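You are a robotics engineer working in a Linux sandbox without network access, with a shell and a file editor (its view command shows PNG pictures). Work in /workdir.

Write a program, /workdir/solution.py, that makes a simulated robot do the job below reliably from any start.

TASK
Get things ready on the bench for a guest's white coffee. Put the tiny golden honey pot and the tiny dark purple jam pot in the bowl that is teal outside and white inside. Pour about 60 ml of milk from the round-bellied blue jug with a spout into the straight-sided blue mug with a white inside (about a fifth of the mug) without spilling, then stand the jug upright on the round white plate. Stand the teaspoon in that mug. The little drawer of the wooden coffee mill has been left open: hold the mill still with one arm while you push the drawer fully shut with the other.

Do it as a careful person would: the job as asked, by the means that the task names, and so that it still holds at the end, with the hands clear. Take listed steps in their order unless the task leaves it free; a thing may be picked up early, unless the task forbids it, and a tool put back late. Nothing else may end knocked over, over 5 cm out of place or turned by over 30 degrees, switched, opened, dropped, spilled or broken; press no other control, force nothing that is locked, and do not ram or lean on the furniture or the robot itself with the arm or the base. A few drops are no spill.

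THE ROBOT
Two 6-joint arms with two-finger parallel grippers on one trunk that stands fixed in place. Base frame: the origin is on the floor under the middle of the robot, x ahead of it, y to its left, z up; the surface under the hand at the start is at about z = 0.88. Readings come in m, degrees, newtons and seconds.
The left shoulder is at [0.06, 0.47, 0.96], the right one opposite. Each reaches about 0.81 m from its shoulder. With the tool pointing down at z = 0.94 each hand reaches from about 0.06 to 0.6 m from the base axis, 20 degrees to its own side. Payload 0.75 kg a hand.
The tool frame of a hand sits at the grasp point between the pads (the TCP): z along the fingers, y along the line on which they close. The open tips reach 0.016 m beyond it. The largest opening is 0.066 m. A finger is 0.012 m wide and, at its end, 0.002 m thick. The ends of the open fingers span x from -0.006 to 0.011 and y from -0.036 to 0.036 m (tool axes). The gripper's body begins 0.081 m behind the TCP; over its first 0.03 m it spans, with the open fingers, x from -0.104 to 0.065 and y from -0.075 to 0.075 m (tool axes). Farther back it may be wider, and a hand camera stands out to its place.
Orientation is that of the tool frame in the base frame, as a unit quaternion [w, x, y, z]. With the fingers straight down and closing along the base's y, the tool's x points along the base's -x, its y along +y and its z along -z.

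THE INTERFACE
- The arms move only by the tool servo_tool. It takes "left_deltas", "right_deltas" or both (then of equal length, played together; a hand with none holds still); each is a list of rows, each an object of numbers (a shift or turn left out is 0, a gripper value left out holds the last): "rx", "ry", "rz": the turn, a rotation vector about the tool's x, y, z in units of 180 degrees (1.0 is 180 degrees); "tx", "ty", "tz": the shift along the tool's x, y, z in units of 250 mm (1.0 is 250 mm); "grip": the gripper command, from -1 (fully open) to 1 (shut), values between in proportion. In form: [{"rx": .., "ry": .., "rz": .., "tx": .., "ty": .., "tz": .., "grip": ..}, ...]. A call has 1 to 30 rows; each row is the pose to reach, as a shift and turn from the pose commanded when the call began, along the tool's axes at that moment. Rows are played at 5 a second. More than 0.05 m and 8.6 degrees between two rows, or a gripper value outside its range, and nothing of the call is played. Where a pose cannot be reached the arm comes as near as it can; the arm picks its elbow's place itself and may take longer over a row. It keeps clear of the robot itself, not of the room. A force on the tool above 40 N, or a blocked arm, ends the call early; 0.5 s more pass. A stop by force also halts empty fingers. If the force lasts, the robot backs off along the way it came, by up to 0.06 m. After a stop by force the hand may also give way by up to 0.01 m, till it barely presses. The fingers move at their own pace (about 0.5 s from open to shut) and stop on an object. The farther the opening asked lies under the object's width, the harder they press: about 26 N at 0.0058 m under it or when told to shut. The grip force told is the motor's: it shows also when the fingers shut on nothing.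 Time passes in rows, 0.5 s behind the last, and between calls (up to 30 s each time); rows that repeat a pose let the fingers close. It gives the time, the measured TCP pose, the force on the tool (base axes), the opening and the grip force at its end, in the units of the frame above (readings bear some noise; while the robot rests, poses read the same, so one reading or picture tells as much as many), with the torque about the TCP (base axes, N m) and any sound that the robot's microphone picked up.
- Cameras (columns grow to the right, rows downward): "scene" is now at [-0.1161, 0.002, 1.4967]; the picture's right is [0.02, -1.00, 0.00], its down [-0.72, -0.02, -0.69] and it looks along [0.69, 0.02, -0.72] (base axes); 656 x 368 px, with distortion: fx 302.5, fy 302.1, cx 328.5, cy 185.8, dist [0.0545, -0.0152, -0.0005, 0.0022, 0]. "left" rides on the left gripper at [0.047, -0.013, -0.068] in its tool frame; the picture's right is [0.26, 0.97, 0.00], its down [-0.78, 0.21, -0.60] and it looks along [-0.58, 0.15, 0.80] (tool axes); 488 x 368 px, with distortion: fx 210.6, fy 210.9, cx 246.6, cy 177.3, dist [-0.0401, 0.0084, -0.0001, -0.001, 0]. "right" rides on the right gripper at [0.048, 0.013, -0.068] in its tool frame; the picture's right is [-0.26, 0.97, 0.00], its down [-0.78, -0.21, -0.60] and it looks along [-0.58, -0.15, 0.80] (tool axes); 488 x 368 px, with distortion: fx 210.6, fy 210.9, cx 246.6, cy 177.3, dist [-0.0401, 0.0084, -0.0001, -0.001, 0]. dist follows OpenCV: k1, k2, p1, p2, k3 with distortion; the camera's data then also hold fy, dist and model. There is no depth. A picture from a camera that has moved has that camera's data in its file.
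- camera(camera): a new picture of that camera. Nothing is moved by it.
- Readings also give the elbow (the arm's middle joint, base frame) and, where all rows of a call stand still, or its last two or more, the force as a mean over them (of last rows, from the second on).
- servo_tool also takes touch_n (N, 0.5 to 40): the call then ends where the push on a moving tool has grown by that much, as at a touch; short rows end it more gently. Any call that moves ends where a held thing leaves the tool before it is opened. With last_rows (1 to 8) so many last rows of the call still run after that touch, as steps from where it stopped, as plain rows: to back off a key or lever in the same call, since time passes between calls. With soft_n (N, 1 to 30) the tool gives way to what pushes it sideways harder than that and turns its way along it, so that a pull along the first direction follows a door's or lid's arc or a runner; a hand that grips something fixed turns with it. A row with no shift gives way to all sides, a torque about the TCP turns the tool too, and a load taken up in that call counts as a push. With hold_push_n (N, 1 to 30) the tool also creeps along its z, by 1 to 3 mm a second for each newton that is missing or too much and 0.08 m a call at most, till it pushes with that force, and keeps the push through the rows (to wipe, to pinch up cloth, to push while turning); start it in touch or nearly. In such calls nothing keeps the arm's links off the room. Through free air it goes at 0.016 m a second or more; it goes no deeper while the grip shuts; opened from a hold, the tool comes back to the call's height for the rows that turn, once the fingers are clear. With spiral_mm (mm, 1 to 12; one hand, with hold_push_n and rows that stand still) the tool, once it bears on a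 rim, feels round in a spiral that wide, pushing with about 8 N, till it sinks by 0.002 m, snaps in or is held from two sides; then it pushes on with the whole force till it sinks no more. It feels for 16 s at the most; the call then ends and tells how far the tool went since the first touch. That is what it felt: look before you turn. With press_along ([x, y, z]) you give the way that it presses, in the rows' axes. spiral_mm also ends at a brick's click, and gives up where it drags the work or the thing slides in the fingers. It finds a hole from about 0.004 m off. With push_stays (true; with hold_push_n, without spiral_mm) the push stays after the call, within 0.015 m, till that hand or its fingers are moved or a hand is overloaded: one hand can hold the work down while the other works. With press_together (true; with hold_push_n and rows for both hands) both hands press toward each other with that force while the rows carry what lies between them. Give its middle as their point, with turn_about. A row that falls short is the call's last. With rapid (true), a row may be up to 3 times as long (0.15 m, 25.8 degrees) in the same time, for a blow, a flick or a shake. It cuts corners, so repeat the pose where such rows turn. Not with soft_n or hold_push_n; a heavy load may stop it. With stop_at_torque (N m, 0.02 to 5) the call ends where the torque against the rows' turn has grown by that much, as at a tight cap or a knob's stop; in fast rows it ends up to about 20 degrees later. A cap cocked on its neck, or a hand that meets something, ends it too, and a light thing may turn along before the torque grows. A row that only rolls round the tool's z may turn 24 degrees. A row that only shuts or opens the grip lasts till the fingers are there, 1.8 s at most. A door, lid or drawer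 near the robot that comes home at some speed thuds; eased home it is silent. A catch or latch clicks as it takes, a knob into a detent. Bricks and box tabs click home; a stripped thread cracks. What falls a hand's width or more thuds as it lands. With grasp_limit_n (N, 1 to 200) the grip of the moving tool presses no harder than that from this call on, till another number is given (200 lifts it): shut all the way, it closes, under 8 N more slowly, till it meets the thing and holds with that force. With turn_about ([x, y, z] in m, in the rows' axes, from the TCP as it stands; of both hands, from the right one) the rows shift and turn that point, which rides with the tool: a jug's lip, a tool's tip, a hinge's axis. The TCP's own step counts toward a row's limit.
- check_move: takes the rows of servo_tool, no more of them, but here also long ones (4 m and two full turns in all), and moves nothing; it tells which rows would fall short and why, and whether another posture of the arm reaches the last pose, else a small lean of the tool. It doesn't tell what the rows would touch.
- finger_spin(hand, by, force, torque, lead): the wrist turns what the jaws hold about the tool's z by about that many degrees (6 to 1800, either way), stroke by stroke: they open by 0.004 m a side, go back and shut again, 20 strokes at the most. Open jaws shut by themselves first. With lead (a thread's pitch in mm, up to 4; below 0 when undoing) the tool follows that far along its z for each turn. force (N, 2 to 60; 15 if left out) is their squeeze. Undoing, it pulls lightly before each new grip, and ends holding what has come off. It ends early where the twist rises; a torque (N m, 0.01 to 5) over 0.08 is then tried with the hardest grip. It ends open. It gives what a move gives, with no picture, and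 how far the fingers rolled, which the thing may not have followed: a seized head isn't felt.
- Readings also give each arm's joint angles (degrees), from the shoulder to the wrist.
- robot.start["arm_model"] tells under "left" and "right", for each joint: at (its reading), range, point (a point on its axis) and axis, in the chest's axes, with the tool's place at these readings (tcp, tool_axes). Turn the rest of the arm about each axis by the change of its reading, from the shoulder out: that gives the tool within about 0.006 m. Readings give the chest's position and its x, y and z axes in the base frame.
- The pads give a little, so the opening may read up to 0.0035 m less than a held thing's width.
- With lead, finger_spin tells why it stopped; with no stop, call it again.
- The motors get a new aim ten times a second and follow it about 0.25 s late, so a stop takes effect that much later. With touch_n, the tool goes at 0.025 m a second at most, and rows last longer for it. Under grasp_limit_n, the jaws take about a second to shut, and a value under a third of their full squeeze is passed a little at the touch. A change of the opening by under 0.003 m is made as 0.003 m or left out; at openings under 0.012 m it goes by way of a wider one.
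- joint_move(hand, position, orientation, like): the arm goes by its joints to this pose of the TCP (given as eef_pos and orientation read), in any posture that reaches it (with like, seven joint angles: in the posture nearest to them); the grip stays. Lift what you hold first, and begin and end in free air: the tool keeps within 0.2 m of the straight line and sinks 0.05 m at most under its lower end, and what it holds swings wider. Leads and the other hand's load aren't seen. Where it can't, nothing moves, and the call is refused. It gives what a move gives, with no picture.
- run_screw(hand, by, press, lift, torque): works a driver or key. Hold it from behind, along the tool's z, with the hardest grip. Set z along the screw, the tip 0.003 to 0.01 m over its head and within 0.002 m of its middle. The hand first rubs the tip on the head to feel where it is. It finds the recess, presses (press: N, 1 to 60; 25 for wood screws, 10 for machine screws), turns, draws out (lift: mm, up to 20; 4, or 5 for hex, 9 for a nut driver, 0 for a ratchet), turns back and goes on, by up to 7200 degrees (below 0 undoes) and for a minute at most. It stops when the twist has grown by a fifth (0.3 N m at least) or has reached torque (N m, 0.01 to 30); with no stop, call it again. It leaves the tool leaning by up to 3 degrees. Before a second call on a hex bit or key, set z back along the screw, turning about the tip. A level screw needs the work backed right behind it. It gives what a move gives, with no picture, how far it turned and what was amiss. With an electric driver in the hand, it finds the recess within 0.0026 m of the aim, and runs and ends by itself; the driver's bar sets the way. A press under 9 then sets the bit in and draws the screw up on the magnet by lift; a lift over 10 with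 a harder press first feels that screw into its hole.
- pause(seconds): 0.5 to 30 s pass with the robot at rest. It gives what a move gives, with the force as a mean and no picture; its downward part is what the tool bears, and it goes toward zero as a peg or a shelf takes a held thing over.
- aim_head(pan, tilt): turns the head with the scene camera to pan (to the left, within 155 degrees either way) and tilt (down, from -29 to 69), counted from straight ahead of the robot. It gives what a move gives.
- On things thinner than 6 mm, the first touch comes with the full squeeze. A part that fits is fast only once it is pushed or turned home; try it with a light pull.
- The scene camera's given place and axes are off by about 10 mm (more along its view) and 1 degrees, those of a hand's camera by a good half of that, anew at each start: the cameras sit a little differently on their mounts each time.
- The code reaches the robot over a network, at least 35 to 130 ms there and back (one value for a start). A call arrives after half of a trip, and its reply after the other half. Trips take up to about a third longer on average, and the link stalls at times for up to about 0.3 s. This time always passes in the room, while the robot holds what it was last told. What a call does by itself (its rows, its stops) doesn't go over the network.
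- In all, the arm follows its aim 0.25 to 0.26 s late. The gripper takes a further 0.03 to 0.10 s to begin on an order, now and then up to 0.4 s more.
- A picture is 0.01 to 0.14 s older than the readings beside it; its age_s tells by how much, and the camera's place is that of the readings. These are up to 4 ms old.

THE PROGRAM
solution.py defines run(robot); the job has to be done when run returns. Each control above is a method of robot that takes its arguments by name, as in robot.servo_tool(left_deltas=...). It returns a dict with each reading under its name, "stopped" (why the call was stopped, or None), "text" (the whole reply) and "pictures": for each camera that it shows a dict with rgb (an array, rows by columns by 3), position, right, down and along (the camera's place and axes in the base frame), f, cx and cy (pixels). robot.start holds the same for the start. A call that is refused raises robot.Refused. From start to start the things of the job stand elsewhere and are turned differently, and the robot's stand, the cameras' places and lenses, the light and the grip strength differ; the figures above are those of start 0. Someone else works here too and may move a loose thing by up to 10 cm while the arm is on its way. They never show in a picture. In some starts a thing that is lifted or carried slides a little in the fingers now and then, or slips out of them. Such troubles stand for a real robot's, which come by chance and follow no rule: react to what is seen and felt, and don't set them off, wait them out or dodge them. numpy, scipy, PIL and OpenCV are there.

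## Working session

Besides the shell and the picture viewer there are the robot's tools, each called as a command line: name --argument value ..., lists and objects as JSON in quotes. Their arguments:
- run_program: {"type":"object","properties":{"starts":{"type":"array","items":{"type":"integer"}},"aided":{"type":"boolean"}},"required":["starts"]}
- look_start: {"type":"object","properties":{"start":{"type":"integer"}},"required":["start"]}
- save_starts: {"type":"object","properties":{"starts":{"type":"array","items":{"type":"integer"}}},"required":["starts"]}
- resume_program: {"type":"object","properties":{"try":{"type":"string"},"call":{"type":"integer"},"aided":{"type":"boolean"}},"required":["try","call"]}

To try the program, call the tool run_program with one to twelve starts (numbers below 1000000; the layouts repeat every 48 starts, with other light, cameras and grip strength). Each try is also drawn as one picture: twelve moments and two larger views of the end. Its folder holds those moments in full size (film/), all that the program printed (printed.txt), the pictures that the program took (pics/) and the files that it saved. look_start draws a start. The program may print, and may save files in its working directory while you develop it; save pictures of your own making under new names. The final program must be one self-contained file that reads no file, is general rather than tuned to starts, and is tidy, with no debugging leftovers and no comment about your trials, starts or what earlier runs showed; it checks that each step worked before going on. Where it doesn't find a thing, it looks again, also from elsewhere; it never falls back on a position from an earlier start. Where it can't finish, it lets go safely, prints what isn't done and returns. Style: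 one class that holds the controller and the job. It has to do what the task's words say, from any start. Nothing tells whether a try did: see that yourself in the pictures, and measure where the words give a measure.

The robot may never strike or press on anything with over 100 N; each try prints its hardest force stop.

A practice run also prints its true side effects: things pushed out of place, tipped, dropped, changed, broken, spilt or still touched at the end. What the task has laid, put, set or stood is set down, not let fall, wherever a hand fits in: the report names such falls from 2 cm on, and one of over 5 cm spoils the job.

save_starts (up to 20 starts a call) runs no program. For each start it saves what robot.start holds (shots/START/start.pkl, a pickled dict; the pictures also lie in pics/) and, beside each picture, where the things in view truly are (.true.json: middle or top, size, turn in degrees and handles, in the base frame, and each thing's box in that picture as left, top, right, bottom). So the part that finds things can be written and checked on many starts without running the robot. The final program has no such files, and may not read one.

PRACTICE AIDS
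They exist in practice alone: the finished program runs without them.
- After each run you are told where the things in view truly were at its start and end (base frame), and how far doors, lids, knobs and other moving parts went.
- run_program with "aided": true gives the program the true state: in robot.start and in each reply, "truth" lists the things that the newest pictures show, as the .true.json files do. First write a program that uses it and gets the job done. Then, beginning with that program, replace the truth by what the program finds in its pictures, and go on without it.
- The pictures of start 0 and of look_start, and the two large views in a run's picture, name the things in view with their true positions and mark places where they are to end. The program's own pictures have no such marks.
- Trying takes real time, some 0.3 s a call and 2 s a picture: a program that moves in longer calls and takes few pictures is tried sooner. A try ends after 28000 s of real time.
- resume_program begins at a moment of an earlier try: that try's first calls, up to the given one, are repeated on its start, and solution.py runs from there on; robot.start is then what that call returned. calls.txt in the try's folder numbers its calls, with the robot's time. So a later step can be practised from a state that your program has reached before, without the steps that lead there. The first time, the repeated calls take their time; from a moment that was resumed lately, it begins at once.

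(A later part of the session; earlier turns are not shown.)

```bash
        def attempt(place, angle, reach):
            pose = shift(place[0], place[1], BENCH) @ turn("z", angle)
            hulls = self.hulls(view, "drawer", pose @ drawer) if name == "mill" else []
            hulls += self.hulls(view, name, pose)
            here = self.project(view, place + np.array([[0, 0, 0], [MM, 0, 0], [0, MM, 0]]))
            per_metre = (here[1:] - here[0]).T / MM
            step, score, share = self.match(view, hulls, reach * np.abs(per_metre).max(),
                                            hidden | (ranges < self.range_to(view, name, pose)))
            return score * min(1.0, 0.3 + share), place + np.r_[np.linalg.solve(per_metre, step), 0], angle

        best = (0.0, None, 0.0)
        for place in places[free][np.argsort(-strength[free])[:8 if radius < 30 else 4]]:
            angles = np.arange(thing.turns) * 2 * np.pi / thing.turns
            tried = max((attempt(place, angle, 0.008 + 0.4 * radius * MM) for angle in angles[::2]), key=lambda t: t[0])
            angles = tried[2] + np.arange(-4, 5) * np.pi / thing.turns if thing.turns > 1 else angles
            tried = max((attempt(tried[1], angle, 0.008) for angle in angles), key=lambda t: t[0])
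            self.debug("candidate", view, name, round(tried[0], 2), tried[1].round(3), round(tried[2] / DEG))
            best = max(best, tried, key=lambda t: t[0])
        score, place, angle = best
        if score < 0.42:
            return False
        self.assume(name, shift(place[0], place[1], BENCH) @ turn("z", angle), (25, 25, 0.2),
                    (0.05, 0.05, 15 if thing.turns > 1 else 0))
        if name == "mill":
            self.assume("drawer", drawer, (0, 8, 0), 0, holder="mill")
        return True

E
cat > src/d_motion.py <<'E'
    # ------------------------------------------------------------------ clearance

    def arm_balls(self, hand, q, width):
        """Centres and radii of balls that cover an arm; the fingers' come first."""
        base = self.base(hand)
        elbow, tool = self.links(base, q + self.state[self.slot[hand + " joints"]])
        finger = FINGER_BALLS + (0, width / 2, 0, 0)
        balls = np.r_[finger, finger * (1, -1, 1, 1), HAND_BALLS]
        along = np.arange(6)[:, None] / 6
        upper = base[:3, 3] + (elbow[..., None, :3, 3] - base[:3, 3]) * along[2:]
        centres = np.concatenate([moved(tool, balls[:, :3]), moved(elbow, along * (0, 0, FOREARM)), upper], -2)
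        return centres, np.r_[balls[:, 3], np.array([60, 50, 40, 32, 32, 38, 35, 35, 40, 55]) * MM]

    def distance(self, points, names, room=True):
        """Distance from points to the named things and, with room, to the bench and what else is on it."""
        result = np.full(points.shape[:-1], 1.0, np.float32)
        points = points.astype(np.float32)
        if room:
            result = points[..., 2] - np.float32(BENCH)
            if self.clutter is not None:
                cells = np.clip(np.int32((points[..., :2] - self.clutter.origin) / self.clutter.cell + 0.5),
                                0, np.array(self.clutter.gap.shape) - 1)
                gap = self.clutter.gap[cells[..., 0], cells[..., 1]]
                result = np.minimum(result, np.hypot(gap, np.maximum(result - self.clutter.height, 0)))
        for name in names:
            pose = self.pose(name).astype(np.float32)
            local = (points - pose[:3, 3]) @ pose[:3, :3]
            close = np.abs(local).max(-1) < (0.32 if name == "mill" else 0.19)
            x, y, z = local[close].T
            for cx, cy, hx, hy, rounding, low, high in self.things[name].solids.astype(np.float32):
                side = np.hypot(np.maximum(np.abs(x - cx) - hx, 0), np.maximum(np.abs(y - cy) - hy, 0)) - rounding
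                rise = np.maximum(low - z, z - high)
                gap = np.hypot(np.maximum(side, 0), np.maximum(rise, 0)) + np.minimum(np.maximum(side, rise), 0)
                result[close] = np.minimum(result[close], gap)
        return result

E
cat > build.py <<'E'
import sys,glob,re
# build.py [experiment.py|final] -> solution.py ; always writes dev/sol.py (importable, with debug)
src=''.join(open(f).read() for f in sorted(glob.glob('/workdir/dev/src/*.py')))
dbg=open('/workdir/dev/dbg.py').read()
open('/workdir/dev/sol.py','w').write(src+dbg)
if len(sys.argv)>1:
    if sys.argv[1]=='final': out=''.join(l for l in src.splitlines(True) if not l.strip().startswith('self.debug('))
    else: out=src+dbg+(open(sys.argv[1]).read() if sys.argv[1]!='debug' else '')
    open('/workdir/solution.py','w').write(out); compile(out,'solution.py','exec')
E
cat > dbg.py <<'E'


import time, pickle
np.set_printoptions(suppress=True, linewidth=200)
VERBOSE = {"register", "note"}
SAVE = [True, 0]
def _overlay(self, view):
    im = cv2.resize(np.ascontiguousarray(view.lens["rgb"][:, :, ::-1]), None, fx=2, fy=2, interpolation=cv2.INTER_CUBIC)
    hulls = self.scenery(view, self.known())
    if view.camera in HANDS: hulls += self.finger_hulls(view, 1) + self.finger_hulls(view, -1)
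    idx, pts, px, n = self.outline(view, hulls, self.screen(view, False))
    for i, p in zip(idx, px):
        im[int(p[1] * 2 + .5):int(p[1] * 2 + 2), int(p[0] * 2 + .5):int(p[0] * 2 + 2)] = (0, 255, 0) if hulls[i].name in view.seen or hulls[i].name == "fingers" else (0, 0, 255)
    return im
def _debug(self, kind, *a):
    if kind not in VERBOSE: return
    if kind == "register":
        view = a[0]; SAVE[1] += 1
        print(f"  [{SAVE[1]}] t={self.now['time']} cpu={time.process_time():.0f} {view.camera}", " ".join(f"{k}:{v:.2f}" for k, v in view.seen.items()), "GONE" if view.gone else "", *view.gone)
        if SAVE[0]: cv2.imwrite(f"ov_{SAVE[1]:03d}_{view.camera}.jpg", _overlay(self, view))
    elif kind == "note": print(f" t={self.now['time']}", *a)
    else: print("   ", kind, *[x.camera if isinstance(x, Record) else x for x in a])
CoffeeJob.debug = _debug
E
python3 build.py; cat > t_find.py <<'E'
import sol,sys,json,time
from sol import *
from sheet import load
from shapes0 import NAMES
sol.SAVE[0]=False; sol.VERBOSE.clear()
def truth(i):
    T={}
    for c in['scene','left','right']:
        for t in json.load(open(f'/workdir/shots/{i}/pics/000_{c}.true.json'))['things']:
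            if 'centre' in t: T[t['name']]=t
            elif t['name']=='bowl': T.setdefault('teal breakfast bowl',dict(centre=t['top'],yaw=0))
            elif t['name']=='plate': T.setdefault('plate',dict(centre=t['top'],yaw=0))
    return T
def truepose(n,T):
    t=T[NAMES[n]]; a=t['yaw']*DEG; off={'jug':-.0184,'mug':-.019,'spoon':.0465}.get(n,0)
    return shift(t['centre'][0]+off*np.cos(a),t['centre'][1]+off*np.sin(a),.88)@turn('z',a)
def err(J,n,T):
    if J.things[n].pose is None: return None
    a,b=J.pose(n),truepose(n,T); return np.r_[(a-b)[:2,3]*1e3,((heading_of(a)-heading_of(b))/DEG+180)%360-180 if J.things[n].turns>1 else 0]
if __name__=='__main__':
  if len(sys.argv)>1: sol.VERBOSE.update(['spot','candidate','register']); sol.SAVE[0]=True
  E=[];t0=time.time()
  for i in [int(a) for a in sys.argv[1:]] or range(60):
    s=load(i); J=CoffeeJob(Record(start=s)); T=truth(i)
    v=J.view('scene',s['pictures']['scene'])
    for n in J.things:
        if n!='drawer': J.search(v,n)
    J.register(v); out=''
    for n in NAMES:
        e=err(J,n,T)
        if e is None: out+=f' {n} MISSING'
        elif np.abs(e[:2]).max()>35 or abs(e[2])>10: out+=f' {n} {e.round()}'
    for h in HANDS:
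        v=J.view(h,s['pictures'][h]); J.register(v,['fingers']); f=v.seen.get('fingers',0); J.register(v)
        if f<.7 or v.gone: out+=f' | {h} fingers {f:.2f} gone {v.gone}'
    e=np.array([err(J,n,T) if J.things[n].pose is not None else [np.nan]*3 for n in NAMES]); E.append(e)
    if out or np.nanmax(np.abs(e-np.nanmedian(e,0))[:,:2])>12: print(i,out,'| after',np.abs(e[:,:2]).max(1).round())
  print(list(NAMES),'\n',np.nanmedian(np.abs(E),0).round(1).T,time.time()-t0)
E
python3 t_find.py
```

```text
[0.30591668 0.19628579 0.29993696 0.19984059] 11.24634754435889 0.00023540254033617896
left [ 0.0481 -0.0124 -0.0687] [0.0003 0.0005 0.0003]
left [ 0.0471 -0.0127 -0.0683] [0.0003 0.0004 0.0002]
right [ 0.0472  0.0128 -0.0666] [0.0006 0.0008 0.0003]
right [ 0.0478  0.0128 -0.0672] [0.0004 0.0004 0.0002]
0  mill [  3.   4. 179.] | after [2. 1. 6. 5. 3. 5. 2. 3.]
2  mug MISSING honey MISSING jam MISSING | right fingers 0.91 gone ['mill'] | after [10. nan 14.  9. nan nan 11. 10.]
4  mug [-21.  -7. 152.] | right fingers 0.99 gone ['honey', 'jam'] | after [6. 5. 9. 3. 7. 7. 5. 4.]
5  mill [  4.   2. 180.] | after [4. 2. 4. 3. 2. 3. 3. 2.]
6  jug [   8.    9. -152.] mug MISSING honey MISSING jam MISSING mill [ 12.   8. 180.] | after [ 6. nan  6.  7. nan nan  7.  7.]
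7  mug MISSING honey MISSING jam MISSING mill [  -0.    7. -179.] spoon [-300. -477. -108.] | right fingers 1.00 gone ['mill'] | after [  7.  nan   7.   9.  nan  nan  11. 475.]
9  | left fingers 1.00 gone ['jam'] | after [5. 4. 9. 3. 6. 7. 4. 3.]
11  mill [  -5.   12. -178.] | after [ 7.  4. 17.  3. 11. 12.  8.  1.]
12  mug [ -3.  -0. -11.] mill [ -2.   0. 180.] | after [2. 1. 5. 1. 3. 2. 2. 2.]
13  mug MISSING | after [ 2. nan  1.  4.  1.  1.  2.  4.]
15  | right fingers 0.97 gone ['jam'] | after [ 6.  5. 10.  3.  9. 10.  8.  3.]
16  mill [  18.   12. -169.] | after [4. 5. 8. 4. 6. 6. 5. 5.]
17  mill [ -7. -14. 171.] | after [3. 5. 4. 8. 2. 4. 9. 5.]
18  jug [  22.   -2. -145.] mug [20. -3. 13.] jam MISSING mill MISSING | after [ 9.  8.  6. 10.  7. nan nan  9.]
19  jam MISSING mill [  9.   4. 179.] | after [ 3.  4.  4.  4.  3. nan  4.  4.]
20  jug [ 3.  1. 30.] mill [  1.  -0. 180.] | after [1. 1. 1. 1. 1. 1. 1. 1.]
21  mill [  1. -15. 180.] | after [6. 7. 7. 7. 6. 8. 8. 7.]
22  mug [-13.  -4.  34.] spoon [-13.  -5. 177.] | after [10.  8. 14.  6. 13. 13. 12.  9.]
23  mug [-17. -10.  83.] | after [ 5. 13.  7. 20.  4.  9. 13. 14.]
24  mug [-14.  -9. 169.] | after [ 9. 12. 10. 11. 10. 11.  9. 11.]
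26  jam MISSING mill [ 7. -6. 73.] | after [ 2.  3.  4.  2.  2. nan  9.  2.]
27  mug MISSING honey MISSING jam MISSING mill [   0.    4. -179.] | left fingers 1.00 gone ['bowl'] | after [ 3. nan  4.  2. nan nan  2.  3.]
28  mill [  14.    5. -180.] | after [14. 11.  7. 12.  9.  8.  9. 14.]
29  mill [ -15.   18. -178.] | left fingers 1.00 gone ['jug'] | after [11. 10. 14. 11. 11. 11. 12.  8.]
30  mug [ -6.  -2. 142.] mill [  -5.    2. -180.] | left fingers 1.00 gone ['jam'] | after [2. 2. 5. 7. 3. 4. 7. 4.]
31  | right fingers 1.00 gone ['jam'] | after [3. 4. 3. 4. 4. 4. 4. 4.]
32  | right fingers 1.00 gone ['honey'] | after [6. 6. 8. 5. 7. 6. 6. 6.]
33  mill [   2.   -6. -179.] | after [3. 4. 3. 6. 2. 3. 3. 6.]
34  mill [-13. -20. 179.] | after [ 7.  6. 13.  5. 11.  9.  9.  6.]
35  mill [  -3.    3. -179.] | after [3. 3. 4. 3. 3. 3. 2. 3.]
36  mug MISSING honey MISSING jam MISSING mill [  -5.   -4. -180.] | left fingers 0.99 gone ['jug'] | right fingers 1.00 gone ['mill', 'jug'] | after [ 3. nan  8.  7. nan nan  6.  7.]
37  jug [  -4.    1. -155.] mill [  -6.    3. -179.] | after [4. 2. 6. 1. 5. 6. 4. 1.]
38  jam MISSING mill [ 18. -20. 179.] | left fingers 1.00 gone ['bowl'] | after [ 9. 10. 13.  8. 10. nan 12.  7.]
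39  mug MISSING | after [ 8. nan  8. 10.  9.  9.  7.  9.]
41  mill [  14.   18. -179.] | left fingers 0.97 gone ['mug'] | after [4. 5. 4. 9. 2. 3. 5. 6.]
43  jug [ 9. -6. 28.] mug [ 6. -7. 44.] mill [ 10.  -7. 180.] | after [4. 3. 5. 2. 4. 4. 5. 3.]
44  mill [ -15.    7. -178.] | left fingers 1.00 gone ['mug'] | after [3. 6. 5. 5. 5. 5. 5. 6.]
45  mug MISSING | after [ 3. nan  7.  3.  6.  6.  4.  2.]
46  mill [ 20.  12. 179.] | left fingers 0.97 gone ['jug'] | right fingers 1.00 gone ['jam'] | after [6. 2. 6. 3. 5. 6. 6. 2.]
47  | left fingers 1.00 gone ['mug'] | after [13. 13. 24.  7. 20. 17. 15. 10.]
48  mug [-1.  2. 27.] mill [  -2.    5. -180.] | after [1. 1. 3. 0. 2. 2. 1. 1.]
49  mill [ -16.    9. -178.] | after [4. 3. 7. 2. 6. 6. 5. 3.]
50  jam MISSING | after [ 3.  3.  4.  3.  3. nan  4.  3.]
51  mug [ -2.   3. 162.] | after [2. 4. 0. 4. 0. 2. 1. 3.]
52  mug [ -9.   2. -22.] mill [ -6.  -0. 179.] | after [3. 5. 2. 6. 3. 3. 5. 6.]
53  jug [ 2. -9. 28.] | right fingers 0.98 gone ['jam'] | after [4. 7. 5. 6. 5. 5. 5. 5.]
54  mug MISSING jam MISSING spoon [155. 422. -92.] | left fingers 1.00 gone ['spoon'] | after [  7.  nan   7.   3.   7.  nan   9. 422.]
55  mug MISSING honey [-96. -74.   0.] jam MISSING mill MISSING spoon [ 160.  403. -105.] | left fingers 0.99 gone ['spoon'] | after [ 11.  nan   8.  11.  93.  nan  nan 402.]
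56  mug [ -2.  -6. -15.] mill [   3.   -1. -178.] | after [4. 5. 6. 5. 4. 4. 6. 5.]
57  mug MISSING | after [ 3. nan  9.  3.  5.  6.  6.  3.]
58  jam MISSING | left fingers 0.99 gone ['bowl', 'honey'] | after [ 3.  3.  5.  3.  3. nan  2.  3.]
59  mill [   9.   14. -179.] | after [ 4.  3. 11.  3.  7.  8.  6.  2.]
['jug', 'mug', 'bowl', 'plate', 'honey', 'jam', 'mill', 'spoon'] 
 [[  3.4   3.3   4.8   3.3   3.6   4.1   4.1   3. ]
 [  2.5   2.9   3.7   2.6   2.5   3.    3.4   2.9]
 [  0.8   0.7   0.    0.    0.    0.  175.    0.7]] 93.50407195091248
```

```bash
cd /workdir; ls -la dev dev/src; wc -l dev/src/*.py
```

```text
dev:
total 16836
drwxr-xr-x 3 agent agent    4096 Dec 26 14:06 .
drwxr-xr-x 7 agent agent    4096 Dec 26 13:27 ..
-rw-r--r-- 1 agent agent    2334 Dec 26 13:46 boxcal.py
-rw-r--r-- 1 agent agent     787 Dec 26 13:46 boxcal2.py
-rw-r--r-- 1 agent agent     586 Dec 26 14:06 build.py
-rw-r--r-- 1 agent agent    1103 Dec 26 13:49 col0.py
-rw-r--r-- 1 agent agent 1075302 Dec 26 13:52 col1.pkl
-rw-r--r-- 1 agent agent    3342 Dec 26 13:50 col1.py
-rw-r--r-- 1 agent agent    1260 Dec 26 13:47 crops.py
-rw-r--r-- 1 agent agent    1285 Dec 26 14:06 dbg.py
-rw-r--r-- 1 agent agent    1927 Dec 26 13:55 err.py
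-rw-r--r-- 1 agent agent    2685 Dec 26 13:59 fing.py
-rw-r--r-- 1 agent agent    3450 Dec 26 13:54 fit1.py
-rw-r--r-- 1 agent agent  388695 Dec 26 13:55 fit2.pkl
-rw-r--r-- 1 agent agent    3321 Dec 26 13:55 fit2.py
-rw-r--r-- 1 agent agent      80 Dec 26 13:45 fric.py
-rw-r--r-- 1 agent agent    3780 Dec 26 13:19 kin.py
-rw-r--r-- 1 agent agent     630 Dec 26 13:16 m.py
-rw-r--r-- 1 agent agent    7158 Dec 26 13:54 poses.pkl
-rw-r--r-- 1 agent agent    3131 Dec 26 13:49 shapes0.py
-rw-r--r-- 1 agent agent     474 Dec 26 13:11 sheet.py
-rw-r--r-- 1 agent agent 3097377 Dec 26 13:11 sheet0.png
-rw-r--r-- 1 agent agent 3122998 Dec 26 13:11 sheet1.png
-rw-r--r-- 1 agent agent 3141968 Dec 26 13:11 sheet2.png
-rw-r--r-- 1 agent agent 3216008 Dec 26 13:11 sheet3.png
-rw-r--r-- 1 agent agent   39616 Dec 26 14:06 sol.py
drwxr-xr-x 2 agent agent    4096 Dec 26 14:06 src
-rw-r--r-- 1 agent agent    1972 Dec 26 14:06 t_find.py
-rw-r--r-- 1 agent agent 1508356 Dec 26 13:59 v.png
-rw-r--r-- 1 agent agent 1530220 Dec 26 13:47 v1.png
-rw-r--r-- 1 agent agent    5516 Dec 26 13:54 vis.py

dev/src:
total 56
drwxr-xr-x 2 agent agent  4096 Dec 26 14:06 .
drwxr-xr-x 3 agent agent  4096 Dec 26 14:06 ..
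-rw-r--r-- 1 agent agent  8506 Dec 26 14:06 a_head.py
-rw-r--r-- 1 agent agent  5722 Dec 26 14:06 b_state.py
-rw-r--r-- 1 agent agent 21869 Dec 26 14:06 c_vision.py
-rw-r--r-- 1 agent agent  2234 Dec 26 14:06 d_motion.py
  195 dev/src/a_head.py
  120 dev/src/b_state.py
  365 dev/src/c_vision.py
   36 dev/src/d_motion.py
  716 total
```

```bash
cd /workdir/dev; cat src/a_head.py src/b_state.py
```

```text
"""Get the bench ready for a guest's white coffee with a two-armed robot.

Every thing of the job is a small 3-D model. Its outline is fitted to the pictures, and one
Kalman filter holds the things' poses together with the errors of the cameras and the arms.
Grasps and paths are chosen by inverse kinematics and a clearance check on those models.
Lengths are in metres and angles in radians unless a name or a comment says otherwise.
"""
from itertools import product
from types import SimpleNamespace as Record

import cv2
import numpy as np
from scipy.sparse.csgraph import dijkstra
from scipy.spatial.transform import Rotation

MM = 0.001
DEG = np.pi / 180
BENCH = 0.88
HANDS = ("left", "right")

# The arms. Joint angles are kept in the right arm's sense of turning.
SHOULDER = {"left": np.array([0.06, 0.47, 0.96]), "right": np.array([0.06, -0.47, 0.96])}
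SENSE = {"left": np.array([-1, 1, 1, -1, 1, -1]), "right": np.ones(6)}
UPPER_ARM, ELBOW_SET, FOREARM, HAND = 0.30585, 11.23 * DEG, 0.3, 0.2
JOINT_LOW = np.array([-170, -100, 18, -168, 12, -171]) * DEG
JOINT_HIGH = np.array([170, 67, 172, 168, 123, 171]) * DEG
OPEN = 0.066
PAD = np.array([0.0025, 0.0, 0.0])
CAMERA_MOUNT = {"left": np.array([0.047, -0.013, -0.068]), "right": np.array([0.048, 0.013, -0.068])}

# Balls (x, y, z, radius in mm, tool frame) that cover a finger from its pad, and the hand.
FINGER_BALLS = np.array([[2.5, 1, 11, 5], [2.5, 3, 1, 7], [2, 6, -14, 10], [2, 10, -34, 15],
                         [0, 13, -60, 22]]) * MM
HAND_BALLS = np.array([[0, y, -103, 27] for y in (-52, -26, 0, 26, 52)]
                      + [[47, 0, -76, 26], [42, 0, -102, 24], [-82, 0, -108, 30], [-45, 0, -110, 22],
                         [0, 0, -140, 38], [0, 0, -172, 36], [0, 0, -200, 42]]) * MM

# Outer radius over height (mm) of the round things.
JUG_WALL = [(25, 0), (30, 8), (33.4, 20), (36.7, 33), (36.5, 46), (33.2, 60), (30.6, 70),
            (28.8, 80), (29.6, 90), (30.6, 100)]
JUG_LIP = np.array([-0.039, 0.0, 0.1])
MUG_RADIUS, MUG_FLOOR, MUG_RIM = 0.035, 0.006, 0.088
HOPPER_RADIUS, HOPPER_RIM = 0.053, 0.165
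DRAWER_FRONT = 0.058
MILK_ML = 60


class Trouble(Exception):
    """A step cannot go on as it was planned."""


def ramp(x, zero, one):
    return np.clip((x - zero) / (one - zero), 0, 1)


def shift(x=0.0, y=0.0, z=0.0):
    """Pose (or array of poses) that only shifts."""
    x, y, z = np.broadcast_arrays(x, y, z)
    pose = np.tile(np.eye(4), x.shape + (1, 1))
    pose[..., 0, 3], pose[..., 1, 3], pose[..., 2, 3] = x, y, z
    return pose


def turn(axis, angle):
    """Pose (or array of poses) that only turns, about "x", "y" or "z"."""
    i, j = {"x": (1, 2), "y": (2, 0), "z": (0, 1)}[axis]
    pose = np.tile(np.eye(4), np.shape(angle) + (1, 1))
    pose[..., i, i] = pose[..., j, j] = np.cos(angle)
    pose[..., j, i] = np.sin(angle)
    pose[..., i, j] = -np.sin(angle)
    return pose


def nudge(vector):
    """Pose from a shift and a rotation vector."""
    pose = np.eye(4)
    pose[:3, :3] = cv2.Rodrigues(np.array(vector[3:6], float))[0]
    pose[:3, 3] = vector[:3]
    return pose


def pointing(heading, lean, roll=0.0):
    """Tool that leans from straight down toward a heading; it closes level at roll 0 and pi."""
    return turn("z", heading) @ turn("y", np.pi - np.asarray(lean)) @ turn("z", roll)


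def moved(pose, points):
    return points @ np.swapaxes(pose[..., :3, :3], -1, -2) + pose[..., None, :3, 3]


def heading_of(pose):
    return np.arctan2(pose[..., 1, 0] - pose[..., 0, 1], pose[..., 0, 0] + pose[..., 1, 1])


def apart(a, b):
    """Distance and angle between poses."""
    cosine = (np.einsum("...ij,...ij->...", a[..., :3, :3], b[..., :3, :3]) - 1) / 2
    return np.linalg.norm(a[..., :3, 3] - b[..., :3, 3], axis=-1), np.arccos(np.clip(cosine, -1, 1))


def grid(*axes):
    """All combinations of the axes' values, as one flat array for each axis."""
    return np.array(list(product(*axes)), float).T


def ring(radius, z, count=32):
    angle = np.arange(count) * 2 * np.pi / count
    return np.c_[radius * np.cos(angle), radius * np.sin(angle), np.full(count, z)]


def lathe(colour, rings):
    return [(colour, np.r_[low, high]) for low, high in zip(rings, rings[1:])]


def block(colour, xs, ys, zs):
    return [(colour, np.array(list(product(xs, ys, zs)), float))]


def tube(colour, path, radius):
    ball = np.r_[ring(0.7, -0.7, 8), ring(1, 0, 8), ring(0.7, 0.7, 8), [[0, 0, 1], [0, 0, -1]]]
    return lathe(colour, [ball * radius + point for point in path])


def thing_models():
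    """The things of the job, in mm, with their feet at z = 0.

    pieces: convex, coloured point sets in drawing order ("any" hides and has no colour).
    solids: upright rounded boxes (x, y, half x, half y, rounding, bottom, top) to keep clear of.
    blob: colour, height and radius of the patch by which the thing is first spotted.
    turns: how many headings to try; a handle, the spoon's bowl and the crank point along x.
    """
    def rings(wall):
        return [ring(*point) for point in wall]

    def pot(colour):
        return Record(
            pieces=lathe(colour, rings([(18.1, 1), (19.6, 32)]))
            + lathe("any", rings([(20.5, 32), (20.5, 40.5)])) + [("white", ring(19.3, 41))],
            solids=[(0, 0, 0, 0, 21, 0, 41)], blob=("white", 41, 19), turns=1)

    jug = rings(JUG_WALL)
    for points in jug:
        side = np.arctan2(points[:, 1], -points[:, 0])
        points[:, 0] -= 8.5 * np.exp(-(side / 0.33) ** 2) * ramp(points[:, 2], 70, 100) ** 2
    jug_handle = [(26, 0, 87), (52, 0, 89), (68, 0, 79), (71.4, 0, 62), (59.4, 0, 41.5), (35.5, 0, 24)]
    mug_handle = [(38, 0, 73), (60, 0, 72), (68.3, 0, 64), (69, 0, 36.5), (61, 0, 25), (40, 0, 18)]
    drawer_handle = [(-20, -60, 50), (-20, -80, 50), (-13, -88, 50), (13, -88, 50), (20, -80, 50),
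                     (20, -60, 50)]
    models = {
        "plate": Record(
            pieces=[("white", ring(110.2, 18, 48))],
            solids=[(0, 0, 0, 0, 110, 0, 22)], blob=("white", 18, 110), turns=1),
        "bowl": Record(
            pieces=lathe("teal", rings([(30, 0), (49, 12), (59, 28), (66.7, 45), (72, 62)]))
            + [("white", ring(69.5, 62))],
            solids=[(0, 0, 0, 0, 73, 0, 63)], blob=("white", 62, 70), turns=1),
        "mill": Record(
            pieces=block("wood", (-74, 74), (-74, 74), (0, 10))
            + block("wood", (-59.3, 59.3), (-59.3, 59.3), (10, 99))
            + block("wood", (-66.5, 66.5), (-66.5, 66.5), (99, 108.3))
            + lathe("gold", rings([(16, 112), (42.7, 129), (53.5, 165)]))
            + tube("any", [(0, 60, 110), (0, 60, 180), (0, 0, 188), (0, 0, 198), (85, 0, 198)], 7)
            + tube("any", [(85, 0, 210), (85, 0, 238)], 13),
            solids=[(0, 0, 75, 75, 0, 0, 11), (0, 0, 60, 60, 0, 0, 99), (0, 0, 67, 67, 0, 99, 109),
                    (0, 60, 0, 0, 7, 109, 190), (0, 30, 0, 30, 7, 178, 194), (0, 0, 0, 0, 9, 109, 206),
                    (42, 0, 42, 0, 8, 191, 205), (85, 0, 0, 0, 14, 200, 255),
                    (0, 0, 0, 0, 54, 125, 165)],
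            blob=("wood", 60, 80), turns=24),
        "drawer": Record(
            pieces=block("wood", (-43.9, 43.9), (-57.5, 0), (21.7, 72.3))
            + tube("gold", drawer_handle, 4),
            solids=[(0, -29, 44, 29, 0, 21, 73), (0, -75, 21, 14, 4, 45, 55)], blob=None, turns=1),
        "mug": Record(
            pieces=tube("blue", mug_handle, (4.6, 5.5, 4.6))
            + lathe("blue", rings([(34, 0), (37.6, 6), (38.6, 87.5)])) + [("white", ring(35.2, 87.5))],
            solids=[(0, 0, 0, 0, 39, 0, 88), (55, 0, 15, 0, 6, 14, 78)],
            blob=("white", 88, 35), turns=24),
        "jug": Record(
            pieces=tube("blue", jug_handle, (3.8, 6.5, 3.8)) + lathe("blue", jug)
            + [("any", ring(25, 100))],
            solids=[(0, 0, 0, 0, 37, 0, 64), (-4, 0, 4, 0, 31, 64, 100), (50, 0, 19, 0, 7, 20, 94)],
            blob=("blue", 55, 45), turns=24),
        "honey": pot("gold"),
        "jam": pot("purple"),
        "spoon": Record(
            pieces=[("steel", np.array([[-116.4, -4.4, 3], [-116.4, 4.4, 3], [-22, -2.1, 13], [-22, 2.1, 13]])),
                    ("steel", ring(1, 10.4) * (22.7, 14, 1))],
            solids=[(-46, 0, 58, 0, 13, 0, 14)], blob=("steel", 10, 16), turns=48),
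    }
    for model in models.values():
        model.pieces = [(colour, points * MM) for colour, points in model.pieces]
        model.solids = np.array(model.solids) * MM
    return models


class CoffeeJob:
    """The controller and the job."""

    def __init__(self, robot):
        self.robot = robot
        self.now = robot.start
        self.random = np.random.default_rng(0)
        self.things = thing_models()
        self.clutter = None
        self.bench_colour = {}
        self.last_view = {}
        self.command = {}
        self.opening = {hand: OPEN for hand in HANDS}
        self.heading = {hand: np.zeros(6, int) for hand in HANDS}
        self.trim = {hand: np.zeros((3, 6)) for hand in HANDS}

        def spread(shift_mm, turn_deg):
            return np.r_[np.broadcast_to(shift_mm, 3) * MM, np.broadcast_to(turn_deg, 3) * DEG]

        blocks = {"scene": spread((6, 6, 12), 0.8)}
        for hand in HANDS:
            blocks[hand] = spread((4.5, 4.5, 7), 0.5)
            blocks[hand + " base"] = spread(2.5, 0.5)
            blocks[hand + " joints"] = np.array([0.8, 0.7, 0.8, 2.5, 1.8, 1.5]) * DEG
        for name, thing in self.things.items():
            blocks[name] = spread(1, 1)
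            thing.pose, thing.holder = None, None
        self.slot = {name: np.arange(6 * i, 6 * i + 6) for i, name in enumerate(blocks)}
        self.state = np.zeros(6 * len(blocks))
        self.covariance = np.diag(np.concatenate(list(blocks.values())) ** 2)

    # ------------------------------------------------------------------ kinematics and state

    def joints(self, hand):
        return np.delete(self.now[hand + "_joint angles"], 2) * DEG * SENSE[hand]

    def width(self, hand):
        return self.now[hand + "_width"]

    @staticmethod
    def links(base, q):
        """Elbow frame and tool pose of an arm that stands on a base pose."""
        elbow = base @ turn("z", q[..., 0]) @ turn("y", q[..., 1] + ELBOW_SET) @ shift(z=UPPER_ARM)
        elbow = elbow @ turn("y", q[..., 2] - ELBOW_SET)
        wrist = elbow @ shift(z=FOREARM) @ turn("z", q[..., 3]) @ turn("y", q[..., 4])
        return elbow, wrist @ turn("z", q[..., 5]) @ shift(z=HAND)

    def read_tool(self, hand, q):
        """Tool pose as the robot itself reckons it."""
        return self.links(shift(*SHOULDER[hand]), q)[1]

    def base(self, hand):
        return shift(*SHOULDER[hand]) @ nudge(self.state[self.slot[hand + " base"]])

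    def tool(self, hand, q=None):
        """True tool pose at the joint readings q, by the calibration so far."""
        q = self.joints(hand) if q is None else q
        return self.links(self.base(hand), q + self.state[self.slot[hand + " joints"]])[1]

    def solve(self, hand, poses):
        """Joint readings that give true tool poses; NaN where the arm doesn't reach."""
        local = np.linalg.inv(self.base(hand)) @ poses
        x, y, z = np.moveaxis((local @ shift(z=-HAND))[..., :3, 3], -1, 0)
        square = x * x + y * y + z * z
        bend = np.arccos(np.clip((square - UPPER_ARM ** 2 - FOREARM ** 2) / (2 * UPPER_ARM * FOREARM), -1, 1))
        lift = np.arctan2(np.hypot(x, y), z) - np.arctan2(FOREARM * np.sin(bend), UPPER_ARM + FOREARM * np.cos(bend))
        waist = np.arctan2(y, x)
        wrist = turn("y", -lift - bend) @ turn("z", -waist) @ local
        q = np.stack([waist, lift - ELBOW_SET, bend + ELBOW_SET,
                      np.arctan2(wrist[..., 1, 2], wrist[..., 0, 2]),
                      np.arccos(np.clip(wrist[..., 2, 2], -1, 1)),
                      np.arctan2(wrist[..., 2, 1], -wrist[..., 2, 0])], -1)
        q = q - self.state[self.slot[hand + " joints"]]
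        return np.where(((q > JOINT_LOW) & (q < JOINT_HIGH)).all(-1, keepdims=True), q, np.nan)

    def known(self):
        return [name for name, thing in self.things.items() if thing.pose is not None]

    def own_pose(self, name):
        """A thing's pose in the frame of what holds it: the room, a hand or the mill."""
        return self.things[name].pose @ nudge(self.state[self.slot[name]])

    def pose(self, name):
        holder = self.things[name].holder
        if holder is None:
            return self.own_pose(name)
        return (self.tool(holder) if holder in HANDS else self.pose(holder)) @ self.own_pose(name)

    def held(self, hand):
        return next((name for name in self.known() if self.things[name].holder == hand), None)

    def assume(self, name, pose, shift_mm, turn_deg, holder=None):
        """Start a thing's estimate anew, with these spreads along and about its own axes."""
        self.things[name].pose, self.things[name].holder = pose, holder
        slot = self.slot[name]
        self.state[slot] = self.covariance[slot] = self.covariance[:, slot] = 0
        self.loosen(name, shift_mm, turn_deg)

    def loosen(self, name, shift_mm, turn_deg):
        spread = np.r_[np.broadcast_to(shift_mm, 3) * MM, np.broadcast_to(turn_deg, 3) * DEG]
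        self.covariance[self.slot[name], self.slot[name]] += spread ** 2 + 1e-12

    def sensitivity(self, pose_of, names):
        """How a pose shifts and turns in the room with the named blocks of the state."""
        back = np.linalg.inv(pose_of())
        result = np.zeros((6, len(self.state)))
        for i in np.concatenate([self.slot[name] for name in names]):
            self.state[i] += 1e-6
            step = pose_of() @ back
            self.state[i] -= 1e-6
            result[:, i] = np.r_[step[:3, 3], step[2, 1], step[0, 2], step[1, 0]] / 1e-6
        return result

    def blocks_of(self, name):
        """The blocks of the state on which the pose of a camera or a thing depends."""
        holder = name if name in HANDS else self.things[name].holder if name in self.things else None
        if holder in HANDS:
            return [name, holder + " base", holder + " joints"]
        return [name] if holder is None else [name, holder]
```

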